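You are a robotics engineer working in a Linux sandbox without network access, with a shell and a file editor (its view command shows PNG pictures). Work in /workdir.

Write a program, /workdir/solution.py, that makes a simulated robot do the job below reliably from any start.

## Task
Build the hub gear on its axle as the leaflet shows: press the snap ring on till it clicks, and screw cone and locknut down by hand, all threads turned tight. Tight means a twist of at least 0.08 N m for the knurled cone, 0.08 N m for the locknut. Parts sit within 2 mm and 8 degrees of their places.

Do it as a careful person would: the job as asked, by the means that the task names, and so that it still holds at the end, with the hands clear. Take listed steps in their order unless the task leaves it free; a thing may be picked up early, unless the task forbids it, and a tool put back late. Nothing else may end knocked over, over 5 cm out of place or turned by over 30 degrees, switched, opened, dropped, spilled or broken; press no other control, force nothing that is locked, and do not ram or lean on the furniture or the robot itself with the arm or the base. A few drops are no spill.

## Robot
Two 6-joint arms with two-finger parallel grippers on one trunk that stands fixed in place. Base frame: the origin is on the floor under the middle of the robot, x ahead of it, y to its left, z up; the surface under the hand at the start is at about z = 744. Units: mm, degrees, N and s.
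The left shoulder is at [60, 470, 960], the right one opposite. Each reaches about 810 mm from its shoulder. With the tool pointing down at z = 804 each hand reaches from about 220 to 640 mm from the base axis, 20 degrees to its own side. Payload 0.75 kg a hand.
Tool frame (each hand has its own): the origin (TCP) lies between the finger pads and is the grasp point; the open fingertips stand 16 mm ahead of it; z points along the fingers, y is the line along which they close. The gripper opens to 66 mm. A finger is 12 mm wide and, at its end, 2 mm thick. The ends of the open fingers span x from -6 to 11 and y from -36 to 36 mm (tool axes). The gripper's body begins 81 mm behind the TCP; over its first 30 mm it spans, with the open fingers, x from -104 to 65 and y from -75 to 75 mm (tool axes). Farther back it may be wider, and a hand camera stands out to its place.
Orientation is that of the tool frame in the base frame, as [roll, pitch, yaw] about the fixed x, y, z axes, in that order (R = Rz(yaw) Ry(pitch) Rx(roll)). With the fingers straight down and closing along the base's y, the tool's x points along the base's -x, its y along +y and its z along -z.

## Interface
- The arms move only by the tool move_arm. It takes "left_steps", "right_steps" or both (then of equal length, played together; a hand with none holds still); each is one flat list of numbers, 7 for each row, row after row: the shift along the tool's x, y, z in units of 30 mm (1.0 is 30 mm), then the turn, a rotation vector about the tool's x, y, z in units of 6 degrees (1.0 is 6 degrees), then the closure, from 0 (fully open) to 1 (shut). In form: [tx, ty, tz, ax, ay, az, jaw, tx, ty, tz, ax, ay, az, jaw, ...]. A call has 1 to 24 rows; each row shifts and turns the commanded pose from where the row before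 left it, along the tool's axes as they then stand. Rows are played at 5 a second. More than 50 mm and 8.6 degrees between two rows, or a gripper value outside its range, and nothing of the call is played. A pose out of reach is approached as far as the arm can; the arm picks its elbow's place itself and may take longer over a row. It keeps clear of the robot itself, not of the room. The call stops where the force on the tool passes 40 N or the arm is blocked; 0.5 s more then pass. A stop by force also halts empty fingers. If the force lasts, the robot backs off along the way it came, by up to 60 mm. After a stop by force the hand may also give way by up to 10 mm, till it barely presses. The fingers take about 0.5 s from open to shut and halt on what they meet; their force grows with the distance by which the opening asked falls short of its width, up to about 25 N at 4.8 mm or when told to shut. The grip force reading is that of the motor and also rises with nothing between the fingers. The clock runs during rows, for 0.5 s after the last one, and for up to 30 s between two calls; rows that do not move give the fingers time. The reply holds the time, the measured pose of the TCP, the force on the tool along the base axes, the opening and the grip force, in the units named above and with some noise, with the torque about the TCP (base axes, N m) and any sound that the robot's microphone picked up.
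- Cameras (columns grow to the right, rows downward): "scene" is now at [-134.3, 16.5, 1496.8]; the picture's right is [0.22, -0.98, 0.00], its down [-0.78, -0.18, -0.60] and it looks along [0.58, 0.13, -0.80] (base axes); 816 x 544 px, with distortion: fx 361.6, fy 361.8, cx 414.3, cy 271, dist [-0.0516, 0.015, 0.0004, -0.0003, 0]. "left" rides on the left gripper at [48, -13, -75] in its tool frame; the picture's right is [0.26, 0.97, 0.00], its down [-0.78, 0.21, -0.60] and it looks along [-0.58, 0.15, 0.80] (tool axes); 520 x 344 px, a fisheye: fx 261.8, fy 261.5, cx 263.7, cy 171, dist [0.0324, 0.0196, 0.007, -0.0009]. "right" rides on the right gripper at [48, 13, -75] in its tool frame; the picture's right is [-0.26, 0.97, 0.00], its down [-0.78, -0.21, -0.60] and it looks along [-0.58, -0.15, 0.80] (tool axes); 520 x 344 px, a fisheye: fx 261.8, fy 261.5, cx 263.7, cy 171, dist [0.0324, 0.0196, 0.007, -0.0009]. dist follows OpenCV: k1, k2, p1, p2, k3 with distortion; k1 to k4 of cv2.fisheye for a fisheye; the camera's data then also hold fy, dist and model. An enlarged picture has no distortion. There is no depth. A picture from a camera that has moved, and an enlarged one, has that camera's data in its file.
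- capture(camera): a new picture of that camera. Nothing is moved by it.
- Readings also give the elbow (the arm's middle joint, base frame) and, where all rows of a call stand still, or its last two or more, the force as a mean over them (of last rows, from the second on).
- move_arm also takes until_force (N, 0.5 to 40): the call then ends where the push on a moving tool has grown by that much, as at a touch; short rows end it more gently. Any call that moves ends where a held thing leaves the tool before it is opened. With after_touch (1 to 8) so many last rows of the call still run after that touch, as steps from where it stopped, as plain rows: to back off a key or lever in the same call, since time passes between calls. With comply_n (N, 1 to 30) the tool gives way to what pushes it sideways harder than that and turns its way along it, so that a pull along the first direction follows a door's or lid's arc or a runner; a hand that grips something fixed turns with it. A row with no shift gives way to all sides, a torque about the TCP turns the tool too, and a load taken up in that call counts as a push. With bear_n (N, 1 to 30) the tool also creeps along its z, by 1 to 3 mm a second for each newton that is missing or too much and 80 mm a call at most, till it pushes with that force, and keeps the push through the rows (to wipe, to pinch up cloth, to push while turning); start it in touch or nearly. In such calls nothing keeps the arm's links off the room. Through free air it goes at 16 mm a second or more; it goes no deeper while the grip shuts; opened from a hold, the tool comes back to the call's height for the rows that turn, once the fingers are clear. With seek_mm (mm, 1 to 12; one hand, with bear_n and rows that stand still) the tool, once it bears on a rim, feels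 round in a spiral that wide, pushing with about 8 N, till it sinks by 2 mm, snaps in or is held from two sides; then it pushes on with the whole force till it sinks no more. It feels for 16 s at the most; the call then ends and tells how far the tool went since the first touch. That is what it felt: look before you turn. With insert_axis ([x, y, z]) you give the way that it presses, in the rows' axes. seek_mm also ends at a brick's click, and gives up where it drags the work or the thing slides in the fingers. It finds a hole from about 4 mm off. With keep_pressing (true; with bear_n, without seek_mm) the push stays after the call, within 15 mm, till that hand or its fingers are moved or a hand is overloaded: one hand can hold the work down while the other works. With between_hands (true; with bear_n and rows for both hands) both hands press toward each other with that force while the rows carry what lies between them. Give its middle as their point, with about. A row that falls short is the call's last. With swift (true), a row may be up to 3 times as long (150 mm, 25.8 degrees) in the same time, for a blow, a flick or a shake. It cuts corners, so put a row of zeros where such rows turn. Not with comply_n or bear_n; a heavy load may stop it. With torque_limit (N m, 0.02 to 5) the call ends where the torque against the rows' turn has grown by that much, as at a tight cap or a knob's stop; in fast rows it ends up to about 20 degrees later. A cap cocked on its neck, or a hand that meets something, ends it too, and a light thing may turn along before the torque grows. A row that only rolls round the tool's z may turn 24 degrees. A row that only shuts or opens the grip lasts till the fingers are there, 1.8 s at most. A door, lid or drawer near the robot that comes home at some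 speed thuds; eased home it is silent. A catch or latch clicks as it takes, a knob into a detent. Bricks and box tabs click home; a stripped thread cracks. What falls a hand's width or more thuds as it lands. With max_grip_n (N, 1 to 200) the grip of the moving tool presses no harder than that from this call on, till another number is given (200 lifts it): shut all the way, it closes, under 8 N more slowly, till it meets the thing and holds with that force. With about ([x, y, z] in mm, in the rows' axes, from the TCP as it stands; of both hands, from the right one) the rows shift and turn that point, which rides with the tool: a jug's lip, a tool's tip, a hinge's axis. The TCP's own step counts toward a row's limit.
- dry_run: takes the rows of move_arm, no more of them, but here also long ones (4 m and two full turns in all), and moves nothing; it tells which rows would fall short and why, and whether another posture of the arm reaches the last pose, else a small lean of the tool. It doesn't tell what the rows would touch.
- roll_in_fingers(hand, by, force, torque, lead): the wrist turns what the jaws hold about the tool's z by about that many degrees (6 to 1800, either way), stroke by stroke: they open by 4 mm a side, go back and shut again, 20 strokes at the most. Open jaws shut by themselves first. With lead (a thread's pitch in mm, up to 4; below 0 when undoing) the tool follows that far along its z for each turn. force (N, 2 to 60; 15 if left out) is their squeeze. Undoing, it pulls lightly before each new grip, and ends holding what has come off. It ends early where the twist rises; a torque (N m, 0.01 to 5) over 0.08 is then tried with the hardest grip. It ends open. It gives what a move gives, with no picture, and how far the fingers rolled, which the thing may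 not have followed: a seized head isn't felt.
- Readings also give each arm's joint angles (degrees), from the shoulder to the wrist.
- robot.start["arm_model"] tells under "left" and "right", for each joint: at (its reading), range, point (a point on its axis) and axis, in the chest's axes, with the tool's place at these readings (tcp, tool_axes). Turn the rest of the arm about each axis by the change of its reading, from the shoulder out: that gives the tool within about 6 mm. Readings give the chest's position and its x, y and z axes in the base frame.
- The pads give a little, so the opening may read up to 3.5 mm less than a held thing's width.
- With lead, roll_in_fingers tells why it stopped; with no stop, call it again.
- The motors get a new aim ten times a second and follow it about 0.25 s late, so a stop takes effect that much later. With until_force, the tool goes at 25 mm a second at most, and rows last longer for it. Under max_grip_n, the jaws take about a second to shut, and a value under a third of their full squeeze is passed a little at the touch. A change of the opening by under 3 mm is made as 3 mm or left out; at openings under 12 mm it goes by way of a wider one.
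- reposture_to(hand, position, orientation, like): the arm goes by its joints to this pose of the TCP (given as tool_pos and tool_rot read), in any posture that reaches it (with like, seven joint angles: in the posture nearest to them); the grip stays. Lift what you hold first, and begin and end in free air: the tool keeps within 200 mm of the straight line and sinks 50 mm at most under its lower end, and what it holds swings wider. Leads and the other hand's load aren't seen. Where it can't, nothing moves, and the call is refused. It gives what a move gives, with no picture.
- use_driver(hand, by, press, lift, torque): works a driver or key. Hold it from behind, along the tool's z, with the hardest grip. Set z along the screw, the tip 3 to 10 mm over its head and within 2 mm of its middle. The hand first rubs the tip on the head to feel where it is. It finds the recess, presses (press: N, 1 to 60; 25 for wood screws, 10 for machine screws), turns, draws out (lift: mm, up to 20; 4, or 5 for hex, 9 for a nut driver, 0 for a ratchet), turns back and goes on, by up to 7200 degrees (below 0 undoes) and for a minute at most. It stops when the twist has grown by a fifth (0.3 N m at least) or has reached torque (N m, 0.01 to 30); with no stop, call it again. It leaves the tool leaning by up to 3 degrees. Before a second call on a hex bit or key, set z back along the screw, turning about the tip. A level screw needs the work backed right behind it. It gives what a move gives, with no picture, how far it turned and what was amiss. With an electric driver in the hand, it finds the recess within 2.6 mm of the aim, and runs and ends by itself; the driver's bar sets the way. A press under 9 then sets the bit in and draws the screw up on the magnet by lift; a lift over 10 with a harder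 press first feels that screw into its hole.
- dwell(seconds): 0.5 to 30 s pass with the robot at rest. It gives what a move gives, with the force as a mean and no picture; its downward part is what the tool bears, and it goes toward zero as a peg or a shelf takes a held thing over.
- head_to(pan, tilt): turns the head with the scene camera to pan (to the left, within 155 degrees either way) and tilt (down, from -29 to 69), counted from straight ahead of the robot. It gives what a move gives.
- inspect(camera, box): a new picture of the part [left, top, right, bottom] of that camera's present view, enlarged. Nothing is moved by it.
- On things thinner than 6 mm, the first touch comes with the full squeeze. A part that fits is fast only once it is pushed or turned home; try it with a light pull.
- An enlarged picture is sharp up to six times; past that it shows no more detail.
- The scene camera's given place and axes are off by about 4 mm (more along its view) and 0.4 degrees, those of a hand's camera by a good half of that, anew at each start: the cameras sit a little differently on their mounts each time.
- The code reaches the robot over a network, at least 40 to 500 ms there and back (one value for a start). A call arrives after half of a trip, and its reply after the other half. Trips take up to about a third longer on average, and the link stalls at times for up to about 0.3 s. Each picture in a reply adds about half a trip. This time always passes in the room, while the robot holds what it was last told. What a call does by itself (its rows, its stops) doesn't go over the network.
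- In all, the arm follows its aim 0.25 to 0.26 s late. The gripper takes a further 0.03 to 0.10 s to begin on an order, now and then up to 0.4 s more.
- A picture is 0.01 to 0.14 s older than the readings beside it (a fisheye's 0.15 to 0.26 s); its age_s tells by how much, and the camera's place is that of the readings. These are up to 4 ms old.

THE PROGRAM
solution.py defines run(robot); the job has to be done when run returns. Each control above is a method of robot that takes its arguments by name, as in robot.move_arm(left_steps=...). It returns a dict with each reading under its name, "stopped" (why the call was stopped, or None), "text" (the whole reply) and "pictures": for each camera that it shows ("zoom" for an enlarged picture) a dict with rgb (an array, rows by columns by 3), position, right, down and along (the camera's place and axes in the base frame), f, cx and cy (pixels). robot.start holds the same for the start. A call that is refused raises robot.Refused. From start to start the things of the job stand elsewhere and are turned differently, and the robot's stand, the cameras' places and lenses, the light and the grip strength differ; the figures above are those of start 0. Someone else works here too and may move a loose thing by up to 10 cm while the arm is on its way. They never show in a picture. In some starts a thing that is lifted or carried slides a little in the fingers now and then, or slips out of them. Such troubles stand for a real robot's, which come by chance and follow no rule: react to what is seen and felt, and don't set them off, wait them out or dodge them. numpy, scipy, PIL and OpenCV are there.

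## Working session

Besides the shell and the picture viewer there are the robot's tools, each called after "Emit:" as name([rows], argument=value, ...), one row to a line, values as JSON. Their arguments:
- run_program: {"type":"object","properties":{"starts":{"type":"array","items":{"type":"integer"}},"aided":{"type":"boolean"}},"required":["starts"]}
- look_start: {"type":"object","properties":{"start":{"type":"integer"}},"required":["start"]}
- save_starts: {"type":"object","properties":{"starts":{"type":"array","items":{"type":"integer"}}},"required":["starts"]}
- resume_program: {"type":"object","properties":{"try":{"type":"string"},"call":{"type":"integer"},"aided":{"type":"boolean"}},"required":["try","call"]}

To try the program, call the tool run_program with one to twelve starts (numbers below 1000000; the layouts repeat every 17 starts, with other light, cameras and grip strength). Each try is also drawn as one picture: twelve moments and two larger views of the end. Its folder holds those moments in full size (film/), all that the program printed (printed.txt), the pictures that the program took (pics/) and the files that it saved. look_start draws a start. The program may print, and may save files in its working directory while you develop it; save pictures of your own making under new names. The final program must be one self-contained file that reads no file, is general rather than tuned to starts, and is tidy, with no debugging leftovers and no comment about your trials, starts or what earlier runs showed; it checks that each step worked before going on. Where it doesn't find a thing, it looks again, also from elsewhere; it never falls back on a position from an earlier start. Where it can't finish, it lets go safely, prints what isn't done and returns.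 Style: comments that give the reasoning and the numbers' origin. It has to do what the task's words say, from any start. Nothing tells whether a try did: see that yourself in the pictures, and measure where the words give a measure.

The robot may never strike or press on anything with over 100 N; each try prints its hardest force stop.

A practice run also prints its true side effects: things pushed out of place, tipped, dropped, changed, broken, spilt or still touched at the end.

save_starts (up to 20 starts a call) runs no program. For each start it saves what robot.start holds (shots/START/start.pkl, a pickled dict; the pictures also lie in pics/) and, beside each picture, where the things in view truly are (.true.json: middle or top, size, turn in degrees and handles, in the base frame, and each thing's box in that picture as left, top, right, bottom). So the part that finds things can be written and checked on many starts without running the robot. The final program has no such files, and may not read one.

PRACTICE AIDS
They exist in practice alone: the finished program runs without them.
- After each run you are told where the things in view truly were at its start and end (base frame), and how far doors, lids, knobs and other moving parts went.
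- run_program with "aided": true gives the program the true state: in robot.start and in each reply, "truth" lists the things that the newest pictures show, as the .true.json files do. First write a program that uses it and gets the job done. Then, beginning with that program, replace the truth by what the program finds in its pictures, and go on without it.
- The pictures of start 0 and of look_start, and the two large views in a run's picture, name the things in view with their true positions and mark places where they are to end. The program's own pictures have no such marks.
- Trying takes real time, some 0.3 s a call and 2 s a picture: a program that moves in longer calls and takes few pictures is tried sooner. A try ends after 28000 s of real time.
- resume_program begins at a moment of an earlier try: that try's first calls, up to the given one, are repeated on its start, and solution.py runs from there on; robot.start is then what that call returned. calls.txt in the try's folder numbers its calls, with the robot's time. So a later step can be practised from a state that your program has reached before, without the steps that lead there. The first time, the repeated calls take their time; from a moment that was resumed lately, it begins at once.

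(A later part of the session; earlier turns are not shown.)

```bash
cd /workdir && ls && ls src dev && wc -l src/*.py && ls runs | tail -12
```

```text
dev
m0.jpg
m0.png
m1.png
pics
runs
shots
solution.py
src
src_bak_044
start0
dev:
__pycache__
a1.py
a2.py
a3.py
a31.py
a32.py
a4.py
a5.py
a6.py
a7.py
a8.py
b1.py
b2.py
b3.py
b4.py
b5.py
b6.py
b7.py
ba.py
basefits.pkl
basefits2.pkl
build.py
c1.py
c2.py
c3.py
c4.py
c5.py
c6.py
core.py
dbg.py
ed.py
f1.pkl
f1.py
fits.py
kin.py
mont.py
mv.py
off.py
pio.py
plot.py
seq.py
sumry.py
truth.py
x1.py
x2.py
x3.py
x30.py
x31.py
x32.py
x33.py
x34.py
x4.py
x40.py
x41.py
x42.py
x43.py
x44.py
x45.py
x46.py
x5.py
x6.py
x7.py
x8.py
x9.py

src:
10_math.py
20_vision.py
30_shapes.py
40_arm.py
50_calibration.py
55_finding.py
60_bench.py
70_survey.py
75_planning.py
80_handling.py
85_fastening.py
90_job.py
    89 src/10_math.py
   330 src/20_vision.py
   241 src/30_shapes.py
   293 src/40_arm.py
   100 src/50_calibration.py
   193 src/55_finding.py
   166 src/60_bench.py
   215 src/70_survey.py
   120 src/75_planning.py
   251 src/80_handling.py
   115 src/85_fastening.py
   134 src/90_job.py
  2247 total
045_start31
045_start32
045_start33
045_start34
045_start35
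045_start36
045_start37
046_start30
046_start31
046_start32
046_start34
046_start35
```

```bash
cd /workdir && cat src/10_math.py src/20_vision.py
```

```text
import math
from copy import copy
from functools import cache
from itertools import permutations, product

import cv2
import numpy as np
from scipy.optimize import least_squares
from scipy.spatial import ConvexHull
from scipy.spatial.transform import Rotation

# ---------------------------------------------------------------------------------------------
# Frames. Lengths are in mm, angles in degrees; a pose is a 4 x 4 matrix.
# ---------------------------------------------------------------------------------------------

DEG = math.pi / 180
UP = np.array([0.0, 0.0, 1.0])


def rot(vector):
    return cv2.Rodrigues(np.asarray(vector, float) * DEG)[0]


def rotvec(matrix):
    return Rotation.from_matrix(matrix).as_rotvec() / DEG


def rot_y(angle):
    return rot([0, angle, 0])


def rot_z(angle):
    return rot([0, 0, angle])


def pose(position=(0, 0, 0), rotation=None):
    T = np.eye(4)
    T[:3, 3] = position
    if rotation is not None:
        T[:3, :3] = rotation
    return T


def inverse(T):
    return pose(-T[:3, :3].T @ T[:3, 3], T[:3, :3].T)


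def apply(T, points):
    return np.asarray(points, float) @ T[:3, :3].T + T[:3, 3]


def shifted(T, shift):
    return pose(T[:3, 3] + shift, T[:3, :3])


def turned(T, vector, about):
    """T turned by a rotation vector (base axes) about a point."""
    R = rot(vector)
    return pose(about + R @ (T[:3, 3] - about), R @ T[:3, :3])


def unit(v):
    return v / (np.linalg.norm(v, axis=-1, keepdims=True) + 1e-12)


def norm(v):
    return float(np.linalg.norm(v))


def wrap(angle, period=360.0):
    return (angle + period / 2) % period - period / 2


def heading(v):
    return math.atan2(v[1], v[0]) / DEG


def polar(radius, angle, z=0.0):
    return np.array([radius * math.cos(angle * DEG), radius * math.sin(angle * DEG), z])


def lean_of(T):
    return math.acos(np.clip(T[2, 2], -1, 1)) / DEG


def yaw_of(T):
    return math.atan2(T[1, 0] - T[0, 1], T[0, 0] + T[1, 1]) / DEG


# ---------------------------------------------------------------------------------------------
# Seeing. Each thing is a wire model; its pose is found by laying the wires on the picture's
# edges. This needs no colour thresholds, so the light and the cameras' colour casts matter little.
# ---------------------------------------------------------------------------------------------

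CHANCE = 0.25  # how well a wrong pose's edges match at best, on average


class Shape:
    """Edges to look for, and the solids that can hide them, in the thing's own frame."""

    def __init__(self):
        self.points, self.tangents = np.zeros((0, 3)), np.zeros((0, 3))
        self.tags = np.zeros(0, int)
        self.barrels, self.wires, self.tubes, self.blocks = [], [], [], []

    def _edge(self, points, tangents, tag):
        self.points = np.vstack([self.points, points])
        self.tangents = np.vstack([self.tangents, unit(tangents)])
        self.tags = np.append(self.tags, np.full(len(points), tag))
        return self

    def circle(self, radius, z, at=(0, 0), tag=0, span=(0, 360), step=1.0):
        count = max(6, int(np.clip(2 * math.pi * radius / step, 28, 120) * (span[1] - span[0]) / 360))
        a = (span[0] + (np.arange(count) + 0.5) / count * (span[1] - span[0])) * DEG
        c, s = np.cos(a), np.sin(a)
        return self._edge(np.stack([at[0] + radius * c, at[1] + radius * s, 0 * a + z], 1),
                          np.stack([-s, c, 0 * a], 1), tag)

    def line(self, a, b, tag=0, step=1.0):
        a, b = np.asarray(a, float), np.asarray(b, float)
        count = max(1, int(round(norm(b - a) / step)))
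        t = (np.arange(count)[:, None] + 0.5) / count
        return self._edge(a + t * (b - a), np.tile(b - a, (count, 1)), tag)

    def outline(self, corners, z, tag=0, step=1.0):
        for a, b in zip(corners, np.roll(corners, -1, 0)):
            self.line([a[0], a[1], z], [b[0], b[1], z], tag, step)
        return self

    def barrel(self, radius, z0, z1, at=(0, 0), tag=0):
        """A cylinder's two side contours, which depend on where it is seen from."""
        self.barrels.append((radius, z0, z1, np.asarray(at, float), tag))
        return self

    def wire(self, radius, thickness, z):
        """A ring of round wire, whose two contours likewise depend on the view."""
        self.wires.append((radius, thickness, z))
        return self

    def tube(self, inner, outer, z0, z1, at=(0, 0)):
        self.tubes.append((inner, outer, z0, z1, np.asarray(at, float)))
        return self

    def block(self, corners):
        """A convex solid, kept as its faces' planes."""
        self.blocks.append(ConvexHull(np.asarray(corners, float)).equations)
        return self

    def prism(self, corners, z0, z1):
        return self.block([[x, y, z] for x, y in corners for z in (z0, z1)])

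    def add(self, other, T):
        """Take in another shape that stands upright at T, but for its tagged edges."""
        plain, z = other.tags == 0, T[2, 3]
        self._edge(apply(T, other.points[plain]), other.tangents[plain] @ T[:3, :3].T, 0)
        self.barrels += [(r, z0 + z, z1 + z, apply(T, [*at, 0])[:2], 0) for r, z0, z1, at, tag in other.barrels if not tag]
        self.tubes += [(r0, r1, z0 + z, z1 + z, apply(T, [*at, 0])[:2]) for r0, r1, z0, z1, at in other.tubes]
        self.blocks += [planes @ inverse(T) for planes in other.blocks]
        return self

    def edges(self, eye):
        points, tangents, tags = [self.points], [self.tangents], [self.tags]
        for radius, z0, z1, at, tag in self.barrels:
            way = eye[:2] - at
            if norm(way) > 1.2 * radius:
                count = int(np.clip((z1 - z0) / 0.8, 3, 30))
                z = z0 + (np.arange(count) + 0.5) / count * (z1 - z0)
                for side in (-1, 1):
                    foot = polar(radius, heading(way) + side * math.acos(radius / norm(way)) / DEG)
                    points.append(foot + [at[0], at[1], 0] + z[:, None] * UP)
                    tangents.append(np.tile(UP, (count, 1)))
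                    tags.append(np.full(count, tag))
        for radius, thickness, z in self.wires:
            core = np.array([polar(radius, a, z) for a in range(0, 360, 3)])
            along = unit(np.cross(UP, core))
            for side in (-0.5, 0.5):
                points.append(core + side * thickness * unit(np.cross(along, eye - core)))
                tangents.append(along)
                tags.append(np.zeros(len(core), int))
        return np.vstack(points), np.vstack(tangents), np.concatenate(tags)

    def holds(self, points):
        """Which points lie more than a mm deep in one of the solids."""
        held = np.zeros(len(points), bool)
        for inner, outer, z0, z1, at in self.tubes:
            r, z = np.linalg.norm(points[:, :2] - at, axis=1), points[:, 2]
            held |= (r > inner + (inner > 0)) & (r < outer - 1) & (z > z0 + 1) & (z < z1 - 1)
        for planes in self.blocks:
            held |= (points @ planes[:, :3].T + planes[:, 3]).max(1) < -1
        return held

    def hides(self, points, eye, grow):
        """Which points lie behind one of the solids, these being grown by so many mm."""
        way = eye - points
        hidden = np.zeros(len(points), bool)
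        rise = np.where(np.abs(way[:, 2]) < 1e-6, 1e-6, way[:, 2])
        for inner, outer, z0, z1, at in self.tubes:
            ta, tb = (z0 - grow - points[:, 2]) / rise, (z1 + grow - points[:, 2]) / rise
            t0, t1 = np.maximum(np.minimum(ta, tb), 0), np.minimum(np.maximum(ta, tb), 1)
            p, w = points[:, :2] - at, way[:, :2]
            nearest = np.minimum(np.maximum(-(p * w).sum(1) / ((w * w).sum(1) + 1e-9), t0), t1)
            r0, r1, least = (np.linalg.norm(p + t[:, None] * w, axis=1) for t in (t0, t1, nearest))
            hidden |= (t0 < t1) & (least < outer + grow) & (np.maximum(r0, r1) > inner - grow - (inner == 0))
        for planes in self.blocks:
            out, rate = points @ planes[:, :3].T + planes[:, 3] - grow, way @ planes[:, :3].T
            t = -out / np.where(np.abs(rate) < 1e-9, 1e-9, rate)
            hidden |= np.where(rate < 0, t, 0).max(1).clip(0) < np.where(rate >= 0, t, 1).min(1).clip(None, 1)
        return hidden


class View:
    """An enlarged picture (it has no distortion) with the pose that its camera is taken to have."""

    def __init__(self, picture, camera=None):
        self.camera = camera_pose(picture) if camera is None else camera
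        self.f, self.centre = picture["f"], np.array([picture["cx"], picture["cy"]])
        self.rgb = np.asarray(picture["rgb"], np.float32)
        self.size = np.array(self.rgb.shape[1::-1])
        # The square root evens out the contrast of dark and of bright parts.
        self.image = cv2.GaussianBlur(16 * np.sqrt(self.rgb + 8), (0, 0), 0.8)
        self._fields = {}

    def project(self, points):
        p = (np.asarray(points, float) - self.camera[:3, 3]) @ self.camera[:3, :3]
        return self.f * p[..., :2] / np.maximum(p[..., 2:], 1.0) + self.centre

    def ray(self, pixel):
        return self.camera[:3, :3] @ np.append((np.asarray(pixel) - self.centre) / self.f, 1)

    def on_level(self, pixel, z):
        way = self.ray(pixel)
        return self.camera[:3, 3] + way * (z - self.camera[2, 3]) / way[2]

    def scale(self, point):
        """Pixels per mm at a point."""
        return self.f / max(1.0, (point - self.camera[:3, 3]) @ self.camera[:3, 2])

    def inside(self, pixels, margin=3):
        return ((pixels > margin) & (pixels < self.size - 1 - margin)).all(-1)

    def sample(self, pixels, image=None):
        pixels = np.asarray(pixels, np.float32)
        flat = pixels.reshape(len(pixels), -1, 2)
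        got = cv2.remap(self.image if image is None else image, flat[..., 0], flat[..., 1],
                        cv2.INTER_LINEAR, borderMode=cv2.BORDER_REPLICATE)
        return got.reshape(pixels.shape[:-1] + (-1,))

    def field(self, shrink):
        if shrink not in self._fields:
            small = cv2.resize(self.image, None, fx=1 / shrink, fy=1 / shrink, interpolation=cv2.INTER_AREA)
            self._fields[shrink] = edge_field(small)
        return self._fields[shrink]

    def visible(self, shape, T, others=(), tags=None):
        """The shape's edge points (base frame) that nothing hides, with their tangents."""
        eye = apply(inverse(T), self.camera[:3, 3])
        points, tangents, tag = shape.edges(eye)
        keep = ~shape.hides(points, eye, -0.08)
        if tags is not None:
            keep &= np.isin(tag, tags)
        points, tangents, tag = apply(T, points[keep]), tangents[keep] @ T[:3, :3].T, tag[keep]
        keep = (points - self.camera[:3, 3]) @ self.camera[:3, 2] > 10
        for other, place, grow in others:
            back = inverse(place)
            keep &= ~other.hides(apply(back, points), apply(back, self.camera[:3, 3]), grow)
        return points[keep], tangents[keep], tag[keep]

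    def normals(self, points, tangents):
        pixels = self.project(points)
        along = unit(self.project(points + 0.1 * tangents) - pixels)
        return pixels, np.stack([-along[:, 1], along[:, 0]], 1)


def camera_pose(picture):
    u, _, vt = np.linalg.svd(np.stack([picture[k] for k in ("right", "down", "along")], 1))
    return pose(picture["position"], u @ vt)


def edge_field(image, floor=2.5):
    """Each pixel's edge direction as a doubled angle, so that dark-to-light and light-to-dark
    count alike. Its length saturates, so a faint true edge counts about as much as a glaring one."""
    gx, gy = (cv2.Sobel(image, cv2.CV_32F, *d, scale=1 / 8) for d in ((1, 0), (0, 1)))
    xx, yy, xy = (gx * gx).mean(2), (gy * gy).mean(2), (gx * gy).mean(2)
    return np.dstack([xx - yy, 2 * xy]) / (xx + yy + floor ** 2)[..., None]


def doubled(normals):
    return np.stack([normals[:, 0] ** 2 - normals[:, 1] ** 2, 2 * normals[:, 0] * normals[:, 1]], 1)


def slide_scores(field, pixels, normals, reach):
    """How well the edges fit for every shift of up to so many pixels."""
    low = np.floor(pixels.min(0)).astype(int)
    cell = np.round(pixels - low).astype(int)
    pattern = np.zeros((cell[:, 1].max() + 1, cell[:, 0].max() + 1, 2), np.float32)
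    np.add.at(pattern, (cell[:, 1], cell[:, 0]), doubled(normals) / len(pixels))
    move = np.float32([[1, 0, reach - low[0]], [0, 1, reach - low[1]]])
    window = cv2.warpAffine(field, move, (pattern.shape[1] + 2 * reach, pattern.shape[0] + 2 * reach),
                            flags=cv2.INTER_NEAREST)
    return cv2.matchTemplate(window, pattern, cv2.TM_CCORR)


def slide(view, shape, guesses, reach_mm, others=(), tags=None, shrink=2):
    """The best of the guessed poses, each shifted across the line of sight to where it fits best.
    The edges' evidence is summed, or a pose would win merely by hiding those that do not fit."""
    best = (-np.inf, guesses[0])
    for T in guesses:
        points, tangents, _ = view.visible(shape, T, others, tags)
        if len(points) < 8:
            continue
        middle = points.mean(0)
        scale = view.scale(middle)
        reach = int(reach_mm * scale / shrink) + 1
        pixels, normals = view.normals(points, tangents)
        keep = view.inside(pixels, -reach * shrink)
        if keep.sum() < 8:
            continue
        scores = slide_scores(view.field(shrink), (pixels[keep] + 0.5) / shrink - 0.5, normals[keep], reach)
        row, column = np.unravel_index(scores.argmax(), scores.shape)
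        total = (scores[row, column] - CHANCE) * keep.sum()
        if total > best[0]:
            best = (total, shifted(T, view.camera[:3, :2] @ [column - reach, row - reach] * shrink / scale))
    return best[1]


def matches(view, shape, T, others=()):
    """For each edge point in view, how well an edge of the picture runs along it, from -1 to 1."""
    pixels, normals = view.normals(*view.visible(shape, T, others)[:2])
    keep = view.inside(pixels)
    if keep.sum() < 8:
        return np.zeros(1)
    shrink = 1 if view.scale(T[:3, 3]) < 5 else 2
    found = view.sample((pixels[keep] + 0.5) / shrink - 0.5, view.field(shrink))
    return (found * doubled(normals[keep])).sum(1)


def agreement(view, shape, T, others=()):
    """About 0.8 for a right pose."""
    return float(matches(view, shape, T, others).mean())


def evidence(view, shape, T, others=()):
    return float((matches(view, shape, T, others) - CHANCE).sum())


def nearest_edges(view, pixels, normals, reach):
    """Along each normal: the offset of the likeliest edge, and that edge's strength."""
    steps = np.arange(-math.ceil(reach) - 2, math.ceil(reach) + 2.1, 0.5)
    along = np.stack([normals[:, 1], -normals[:, 0]], 1)
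    line = pixels[:, None] + steps[None, :, None] * normals[:, None]
    profile = sum(view.sample(line + k * along[:, None]) for k in (-1.5, 0, 1.5)) / 3
    slope = np.sqrt(((profile[:, 2:] - profile[:, :-2]) ** 2).mean(2))
    steps, mid = steps[2:-2], slope[:, 1:-1]
    peak = (mid >= slope[:, :-2]) & (mid > slope[:, 2:])
    merit = peak * mid / (mid + 6) * np.exp(-0.5 * (steps / (0.7 * reach)) ** 2)
    k, rows = merit.argmax(1), np.arange(len(pixels))
    a, b, c = slope[rows, k], slope[rows, k + 1], slope[rows, k + 2]
    offset = steps[k] + 0.25 * np.clip((a - c) / np.minimum(a - 2 * b + c, -1e-6), -1, 1)
    return offset, b * peak[rows, k]


class Fit:
    """A fitted pose, with the share of the edges that were found and the pose's covariance
    (shift of the thing's origin in mm, then turn about it in degrees; base axes)."""

    def __init__(self, T, share=0.0, count=0, info=None, prior=None):
        self.T, self.share, self.count = T, share, count
        self.info = np.zeros((6, 6)) if info is None else info
        self.cov = np.eye(6) * 1e4 if prior is None else np.linalg.inv(self.info + prior)


def spread(shift, lean, yaw, height=None):
    """The information matrix of a guess with these standard deviations."""
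    return np.diag(1 / np.array([shift, shift, shift if height is None else height, lean, lean, yaw]) ** 2)


def pose_step(T, start):
    return np.append(T[:3, 3] - start[:3, 3], rotvec(T[:3, :3] @ start[:3, :3].T))


def stepped(T, step):
    return pose(T[:3, 3] + step[:3], rot(step[3:]) @ T[:3, :3])


def refine(sights, shape, T, prior, expected=None, tags=None, reaches=(8, 5, 3, 3, 2, 2)):
    """Robust least squares of a shape's pose on the edges in one or more (view, hiders) pairs.
    The prior is the information matrix of the expected pose."""
    expected = T if expected is None else expected
    fit = Fit(T)
    for reach in reaches:
        rows, offsets, strengths = [], [], []
        for view, others in sights:
            points, tangents, _ = view.visible(shape, T, others, tags)
            pixels, normals = view.normals(points, tangents)
            keep = view.inside(pixels)
            if keep.any():
                points, pixels, normals = points[keep], pixels[keep], normals[keep]
                offset, strength = nearest_edges(view, pixels, normals, reach)
                rate = np.stack([((view.project(points + 0.01 * e) - pixels) * normals).sum(1) / 0.01
                                 for e in np.eye(3)], 1)
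                rows.append(np.hstack([rate, np.cross(points - T[:3, 3], rate) * DEG]))
                offsets.append(offset)
                strengths.append(strength)
        if sum(map(len, rows)) < 8:
            return Fit(T)
        J, offset, strength = np.vstack(rows), np.concatenate(offsets), np.concatenate(strengths)
        # Neighbouring points share their errors (bevels, glints), so one counts as 1.5 px.
        trust = strength ** 2 / (strength ** 2 + 2.5 ** 2) / 1.5 ** 2
        step = np.zeros(6)
        for _ in range(4):
            weight = trust * np.clip(1 - ((offset - J @ step) / (0.9 * reach)) ** 2, 0, 1) ** 2
            info = J.T @ (J * weight[:, None])
            step = np.linalg.solve(info + prior, J.T @ (weight * offset) - prior @ pose_step(T, expected))
        T = stepped(T, step)
        found = (np.abs(offset - J @ step) < 1.0) & (strength > 1.5)
        fit = Fit(T, float(found.mean()), int(found.sum()), info, prior)
    return fit
```

```bash
cd /workdir && cat src/30_shapes.py
```

```text
# ---------------------------------------------------------------------------------------------
# The kit. Sizes were measured in calibrated close-ups. A part's frame has its origin in the
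# middle of its underside and z along its axis.
# ---------------------------------------------------------------------------------------------

AXLE_TOP, AXLE_RADIUS, SUN_TOP = 116.0, 4.75, 54.4
PIN_CIRCLE = 16.8
PAWL = np.array([(7.51, -3.34), (7.51, -0.62), (-4.43, 3.24), (-7.42, 1.99), (-7.42, -2.07), (-5.47, -3.34)])
POCKET = np.array([(7.8, 13.77), (7.8, 17.0), (-4.5, 21.0), (-7.81, 19.58), (-7.81, 15.21), (-5.64, 13.77)])
POCKET_RADIUS = 17.45        # where the pawl's outline has equal play on all sides of the pocket
PLATE, SHAFT, END = 1, 2, 3  # tags: the base plate, the shaft with the sun, the axle's threaded end


def rectangle(a, b):
    return np.array([[a, b], [-a, b], [-a, -b], [a, -b]], float)


def teeth(count, root, tip, root_width, tip_width, phase=0.0):
    corners = ((root, -root_width), (tip, -tip_width), (tip, tip_width), (root, root_width))
    return np.array([polar(r, phase + k * 360 / count + w / 2 / r / DEG)[:2]
                     for k in range(count) for r, w in corners])


def axle_shape():
    s = Shape().outline(rectangle(31.75, 31.75), 3.8, PLATE, 2).prism(rectangle(31.75, 31.75), 0, 3.8)
    s.outline(rectangle(13.9, 17.8), 24, PLATE, 2).prism(rectangle(13.9, 17.8), 0, 24)
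    for corner in rectangle(25, 25):
        s.circle(3.96, 4.86, corner, PLATE)
    s.circle(13.05, 25.5, tag=PLATE).tube(0, 13.05, 24, 25.5)
    s.barrel(9.35, 27, 43, tag=SHAFT).tube(0, 9.35, 24, 44).tube(0, 8.5, 44, SUN_TOP)
    s.barrel(4.69, 57, 94, tag=SHAFT).tube(0, 4.69, 44, AXLE_TOP - 0.9)
    return s.circle(4.07, AXLE_TOP, tag=END, step=0.6).barrel(4.73, 97, 114, tag=END)


def cage_shape():
    s = Shape().circle(15.35, 5).circle(9.63, 5).circle(15.35, 1.46).circle(9.63, 1.46).tube(9.63, 15.35, 1.46, 5)
    for k in range(10):
        s.circle(2.27, 5, polar(12.5, 36 * k)[:2], tag=1)
    return s


def carrier_shape():
    s = Shape().circle(28.89, 9.7).circle(9.7, 10).circle(28.89, 0.5).barrel(28.89, 1, 9).tube(9.7, 28.89, 0.5, 10)
    for k in range(3):
        s.circle(3.13, 10, polar(PIN_CIRCLE, 90 + 120 * k)[:2], step=0.5)
    return s


def pin_shape():
    s = Shape().circle(2.11, 20).circle(3.02, 19).circle(3.02, 0.9).circle(2.11, 0).barrel(3.02, 1, 19)
    return s.tube(0, 3.02, 0.9, 19).tube(0, 2.11, 0, 20)


def planet_shape():
    s = Shape().circle(3.82, 10, step=0.5).circle(3.2, 9.37).tube(3.2, 8.4, 0, 9.37).tube(3.82, 7.3, 0, 10)
    return s.outline(teeth(21, 7.45, 8.54, 1.66, 1.3), 10, tag=1, step=0.6).barrel(9.08, 1, 9, tag=1)


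def gear_ring_shape():
    s = Shape().circle(29, 17).circle(29, 0.5).barrel(29, 1, 16).circle(24, 22).circle(24, 17)
    s.circle(11.3, 22).circle(11.3, 17).circle(5.92, 17).tube(5.92, 29, 0.5, 17).tube(11.3, 24, 10, 22)
    return s.outline(POCKET, 22, step=0.5).outline(-POCKET, 22, step=0.5)


def pawl_shape():
    s = Shape().outline(PAWL, 13, step=0.5).outline(PAWL, 0.9, step=0.8).prism(PAWL, 0.9, 13)
    for x, y in PAWL:
        s.line([x, y, 1], [x, y, 12.5])
    return s


def clutch_shape():
    s = Shape().circle(4.96, 12, step=0.6).circle(11.04, 0.86).barrel(11.04, 1, 8).tube(4.96, 11.04, 0.86, 8).tube(4.96, 7.53, 0, 12)
    for a in range(0, 360, 90):
        R = rot_z(a)
        s.circle(11.04, 12, span=(a - 15, a + 15), step=0.6).circle(7.53, 12, span=(a + 26, a + 64), step=0.6)
        s.circle(11.04, 8.05, span=(a + 18, a + 72), step=0.6)
        s.prism([(R @ [x, y, 0])[:2] for x in (6, 10.5) for y in (-3.17, 3.17)], 1, 12)
        for y in (-3.17, 3.17):
            s.line(R @ [7, y, 12], R @ [10.5, y, 12], step=0.5).line(R @ [10.57, y, 12], R @ [10.57, y, 8.2], step=0.7)
    return s


def ball_ring_shape():
    s = Shape().circle(29, 15.8).circle(29, 0.5).barrel(29, 1, 15).circle(21, 18).circle(16.5, 18)
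    return s.circle(16.1, 15).circle(9.55, 15).tube(9.55, 29, 0.5, 15).tube(16.5, 21, 10, 18)


def driver_shape():
    s = Shape().circle(4.92, 22, step=0.6).circle(21.06, 12).circle(21.06, 8).barrel(17.25, 12.5, 20.5)
    s.tube(4.9, 21.06, 8, 12).tube(4.9, 15, 0, 22).tube(4.9, 17.25, 12, 21)
    for a in (90, 210, 330):
        R = rot_z(a)
        s.circle(16.35, 22, span=(a + 13, a + 107)).circle(17.25, 21.1, span=(a + 13, a + 107))
        s.circle(17.25, 12, span=(a + 13, a + 107)).line(R @ [15.09, -3.25, 22], R @ [15.09, 3.25, 22], step=0.4)
        for y in (-3.25, 3.25):
            s.line(R @ [15.09, y, 22], R @ [16, y, 22], step=0.3).line(R @ [16.97, y, 21], R @ [16.97, y, 12.5], step=0.8)
    return s


def dust_ring_shape():
    return Shape().circle(27, 3).circle(17.34, 3).circle(27, 0).tube(17.34, 27, 0, 3)


def sprocket_shape():
    s = Shape().tube(17.55, 22.67, 0, 3)
    for k in range(13):
        R, between = rot_z(180 + k * 360 / 13), rot_z(180 + (k + 0.5) * 360 / 13)
        s.line(R @ [29.2, -1.83, 3], R @ [29.2, 1.83, 3], step=0.8).line(between @ [22.67, -0.8, 3], between @ [22.67, 0.8, 3])
        s.prism([(R @ [x, side * y, 0])[:2] for x, y in ((22, 2.9), (29.2, 1.83)) for side in (-1, 1)], 0, 3)
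        for side in (-1, 1):
            s.line(R @ [29.2, side * 1.83, 3], R @ [24.78, side * 2.54, 3], step=0.8)
    for a in (90, 210, 330):
        R = rot_z(a)
        s.circle(17.55, 3, span=(a + 10, a + 110)).line(R @ [15.45, -2.77, 3], R @ [15.45, 2.77, 3], step=0.3)
        for y in (-2.77, 2.77):
            s.line(R @ [15.45, y, 3], R @ [17.2, y, 3], step=0.3)
    return s


def snap_ring_shape():
    return Shape().wire(19.05, 2.55, 1.25).tube(18.2, 19.9, 0.4, 2.1)


def cone_shape():
    s = Shape().circle(11.86, 9).circle(5.39, 9, step=0.6).circle(4.97, 8.56)
    return s.circle(12.16, 1.4).barrel(12.21, 2, 8).tube(4.97, 11.86, 1.4, 8.56).tube(5.39, 11.86, 1.4, 9)


def nut_shape():
    corners = np.array([polar(9.87, 60 * k)[:2] for k in range(6)])
    s = Shape().circle(5.76, 8, step=0.6).circle(4.97, 7.25).outline(corners, 0.4).tube(4.97, 8.54, 0.4, 7.25)
    for k, (x, y) in enumerate(corners):
        R = rot_z(60 * k + 30)
        s.line([x, y, 1], [x, y, 7], step=0.7).line(R @ [8.54, -2.3, 8], R @ [8.54, 2.3, 8], step=0.5)
        s.circle(8.86, 8, span=(60 * k - 13, 60 * k + 13), step=0.6)
        s.prism([(R @ [u, v, 0])[:2] for u, v in ((6, 3.4), (6, -3.4), (8.54, 4.9), (8.54, -4.9))], 0.4, 7.3)
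    return s


class Grip:
    """The hand's bearing in the part's frame, the width between the fingers, the point between
    them, and by how much the line along which they close slopes."""

    def __init__(self, bearing, width, point=(0, 0), slope=0):
        self.bearing, self.width, self.point, self.slope = bearing, width, point, slope


def all_round(width, count=60, first=0.0):
    return [Grip(first + k * 360 / count, width) for k in range(count)]


class Kind:
    """A kind of part.
    period: its look repeats every so many degrees about its axis (0: it is round).
    turn: it may be built in turned by any multiple of this.
    face: the ring (inner radius, outer radius, height) that shows its tone from above.
    tip: how high over its underside the fingers end when they hold it.
    posts: upright cylinders (x, y, radius, top) that hold it, for keeping clear of it.
    falls: the attitudes in which it can lie when it has toppled."""

    def __init__(self, name, count, shape, radius, height, period, turn, tone, face, tip, grips, posts=None, falls=(),
                 corners=None):
        self.name, self.count, self.shape, self.radius, self.height = name, count, shape, radius, height
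        self.period, self.turn, self.tone, self.face, self.tip, self.grips = period, turn, tone, face, tip, grips
        self.posts, self.falls = np.array(posts or [(0, 0, radius, height)], float), falls
        if corners is None:
            bore = min(tube[0] for tube in shape.tubes)
            corners = [polar(r, a)[:2] for r in (radius, bore) for a in range(0, 360, 15)]
        self.rims = np.array([(x, y, z) for x, y in corners for z in (0, height)])

    def middle(self, T):
        return apply(T, [0, 0, self.height / 2])

    def lowest(self, T):
        return apply(T, self.rims)[:, 2].min()


ON_SIDE, ON_HEAD = rot([90, 0, 0]), rot([180, 0, 0])
AXLE = axle_shape()
CAGE = Kind("ball cage", 2, cage_shape(), 15.4, 6, 36, 36, "brass", (10, 15, 5), 2.2, all_round(30.7))
CARRIER = Kind("planet carrier", 1, carrier_shape(), 29, 10, 120, 120, "black", (11, 28, 10), 3.5, all_round(58))
PIN = Kind("planet pin", 3, pin_shape(), 3, 20, 0, 6, "steel", (0, 2.6, 20), 13.5, all_round(6), falls=[ON_SIDE])
PLANET = Kind("planet gear", 3, planet_shape(), 9.1, 10, 360 / 21, 6, "steel", (4, 8, 10), 4, all_round(17),
              falls=[ON_SIDE])
GEAR_RING = Kind("gear ring", 1, gear_ring_shape(), 29, 22, 180, 180, "blue", (12, 28, 19), 9, all_round(58),
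                 [(0, 0, 29, 17), (0, 0, 24, 22)])
# Only the first two grips, square on its ends, take a pawl into its pocket. The others serve to
# move it: on its sides, or askew where the axle is in the way. Its back slants by 18 degrees.
PAWL_GRIPS = ([Grip(bearing, 14.85, (0, -1.3)) for bearing in (90, 270)]
              + [Grip(bearing, 6.5, (-3, -0.1)) for bearing in (0, 180)]
              + [Grip(bearing, 16, (0, -1.3), slope) for bearing in (90, 270) for slope in (-22, 22)])
PAWL_KIND = Kind("pawl", 2, pawl_shape(), 8.2, 13, 360, 360, "black", (0, 4, 8), 8.5, PAWL_GRIPS,
                 [(-4.3, -0.1, 3.7, 13), (0, -0.8, 3.2, 13), (5, -1.7, 3, 13)],
                 [ON_SIDE, ON_SIDE.T @ rot_z(18), ON_HEAD], PAWL)
CLUTCH = Kind("bronze clutch", 1, clutch_shape(), 11, 12, 90, 90, "bronze", (5.5, 10.5, 10), 5.5, all_round(22),
              falls=[ON_SIDE, ON_HEAD])
BALL_RING = Kind("ball ring", 1, ball_ring_shape(), 29, 18, 0, 6, "steel", (11, 28, 16), 8, all_round(58),
                 [(0, 0, 29, 16), (0, 0, 21, 18)])
DRIVER = Kind("sprocket driver", 1, driver_shape(), 21, 22, 120, 120, "steel", (6, 17, 21), 15, all_round(34.4),
              [(0, 0, 21, 12), (0, 0, 17.2, 22)])
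DUST_RING = Kind("dust ring", 1, dust_ring_shape(), 27, 3, 0, 6, "black", (18, 26.5, 3), 0, all_round(54))
# With 13 teeth, each finger meets a tooth only where the grip lies a quarter of a pitch off one.
SPROCKET = Kind("three-lug sprocket", 1, sprocket_shape(), 29, 3, 360, 120, "steel", (17.5, 24, 3), 0,
                all_round(57, 26, 90 + 90 / 13))
SNAP_RING = Kind("snap ring", 1, snap_ring_shape(), 20.3, 2.5, 0, 360, "brass", (17.8, 20.2, 2), -0.5, all_round(40.6))
CONE = Kind("knurled cone", 1, cone_shape(), 12.2, 9, 0, 6, "blue", (5.5, 11.8, 9), 4.2, all_round(24.3), falls=[ON_SIDE])
NUT = Kind("locknut", 1, nut_shape(), 9.8, 8, 60, 60, "steel", (5.7, 8.8, 8), 3.5, all_round(17, 6, 30), falls=[ON_SIDE])
KINDS = (CAGE, CARRIER, PIN, PLANET, GEAR_RING, PAWL_KIND, CLUTCH, BALL_RING, DRIVER, DUST_RING, SPROCKET,
         SNAP_RING, CONE, NUT)

# The kit's mat is one piece with the axle stand and the pegs that parts are laid out on. In the
# axle's frame: its extent in x and y, and for each peg the kind it is for, x, y, the radius and
# height of its seat, and the radius and height of its stub.
MAT = ((-183, 143), (-197, 197))
PEGS = [(CAGE, -98, 168, 13.5, 6, 9.3, 9), (CAGE, -98, 105, 13.5, 6, 9.3, 9), (CARRIER, -23, 118, 14, 4, 9.3, 9),
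        (PIN, -160, 170, 8.5, 4, 0, 0), (PIN, -160, 127, 8.5, 4, 0, 0), (PIN, -160, 83.5, 8.5, 4, 0, 0),
        (PLANET, -161, 32, 6.3, 4, 2.7, 9), (PLANET, -161, -18, 6.3, 4, 2.7, 9), (PLANET, -161, -68, 6.3, 4, 2.7, 9),
        (CLUTCH, -98, 41.5, 8, 4, 4.3, 9), (CONE, -98, -22, 9, 4, 4.3, 9), (NUT, -98, -84, 7, 4, 4.3, 9),
        (DRIVER, -26, -112, 8.5, 4, 4.3, 12), (DUST_RING, 59, -165, 21, 8, 16.8, 11),
        (SPROCKET, 105, -70, 21, 10, 14.7, 13), (SNAP_RING, -98, -160, 18, 10, 17.2, 12.5)]

PADS = np.array([2.75, 0.0, 16.0])  # midway between the middles of the 10 mm wide fingertips (tool frame)


def fingers_shape(width):
    """Both fingers at this opening, with the edges that their own camera shows cleanly. They are
    toed in by 5.5 degrees, so they grip with their very ends."""
    s = Shape()
    inner = width / 2 - 0.43 + 0.3 * (66 - width) / 46
    for side in (-1, 1):
        end, middle, root = (np.array([[x, side * (inner + y), z] for x, y in corners]) for z, corners in (
            (16, ((-2.25, 0), (7.75, 0), (7.75, 1), (-2.25, 1))),
            (-30, ((-18.5, 4.4), (22.9, 4.4), (16.5, 22.4), (-18.5, 19.4))),
            (-50, ((-25, 6.4), (33, 6.4), (27, 28), (-25, 28)))))
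        s.block(np.vstack([end, middle])).block(np.vstack([middle, root])).line(end[0], end[1], step=0.5)
        for k in (0, 2):
            s.line(end[k], end[k] + 0.8 * (middle[k] - end[k]), step=0.7)
    return s
```

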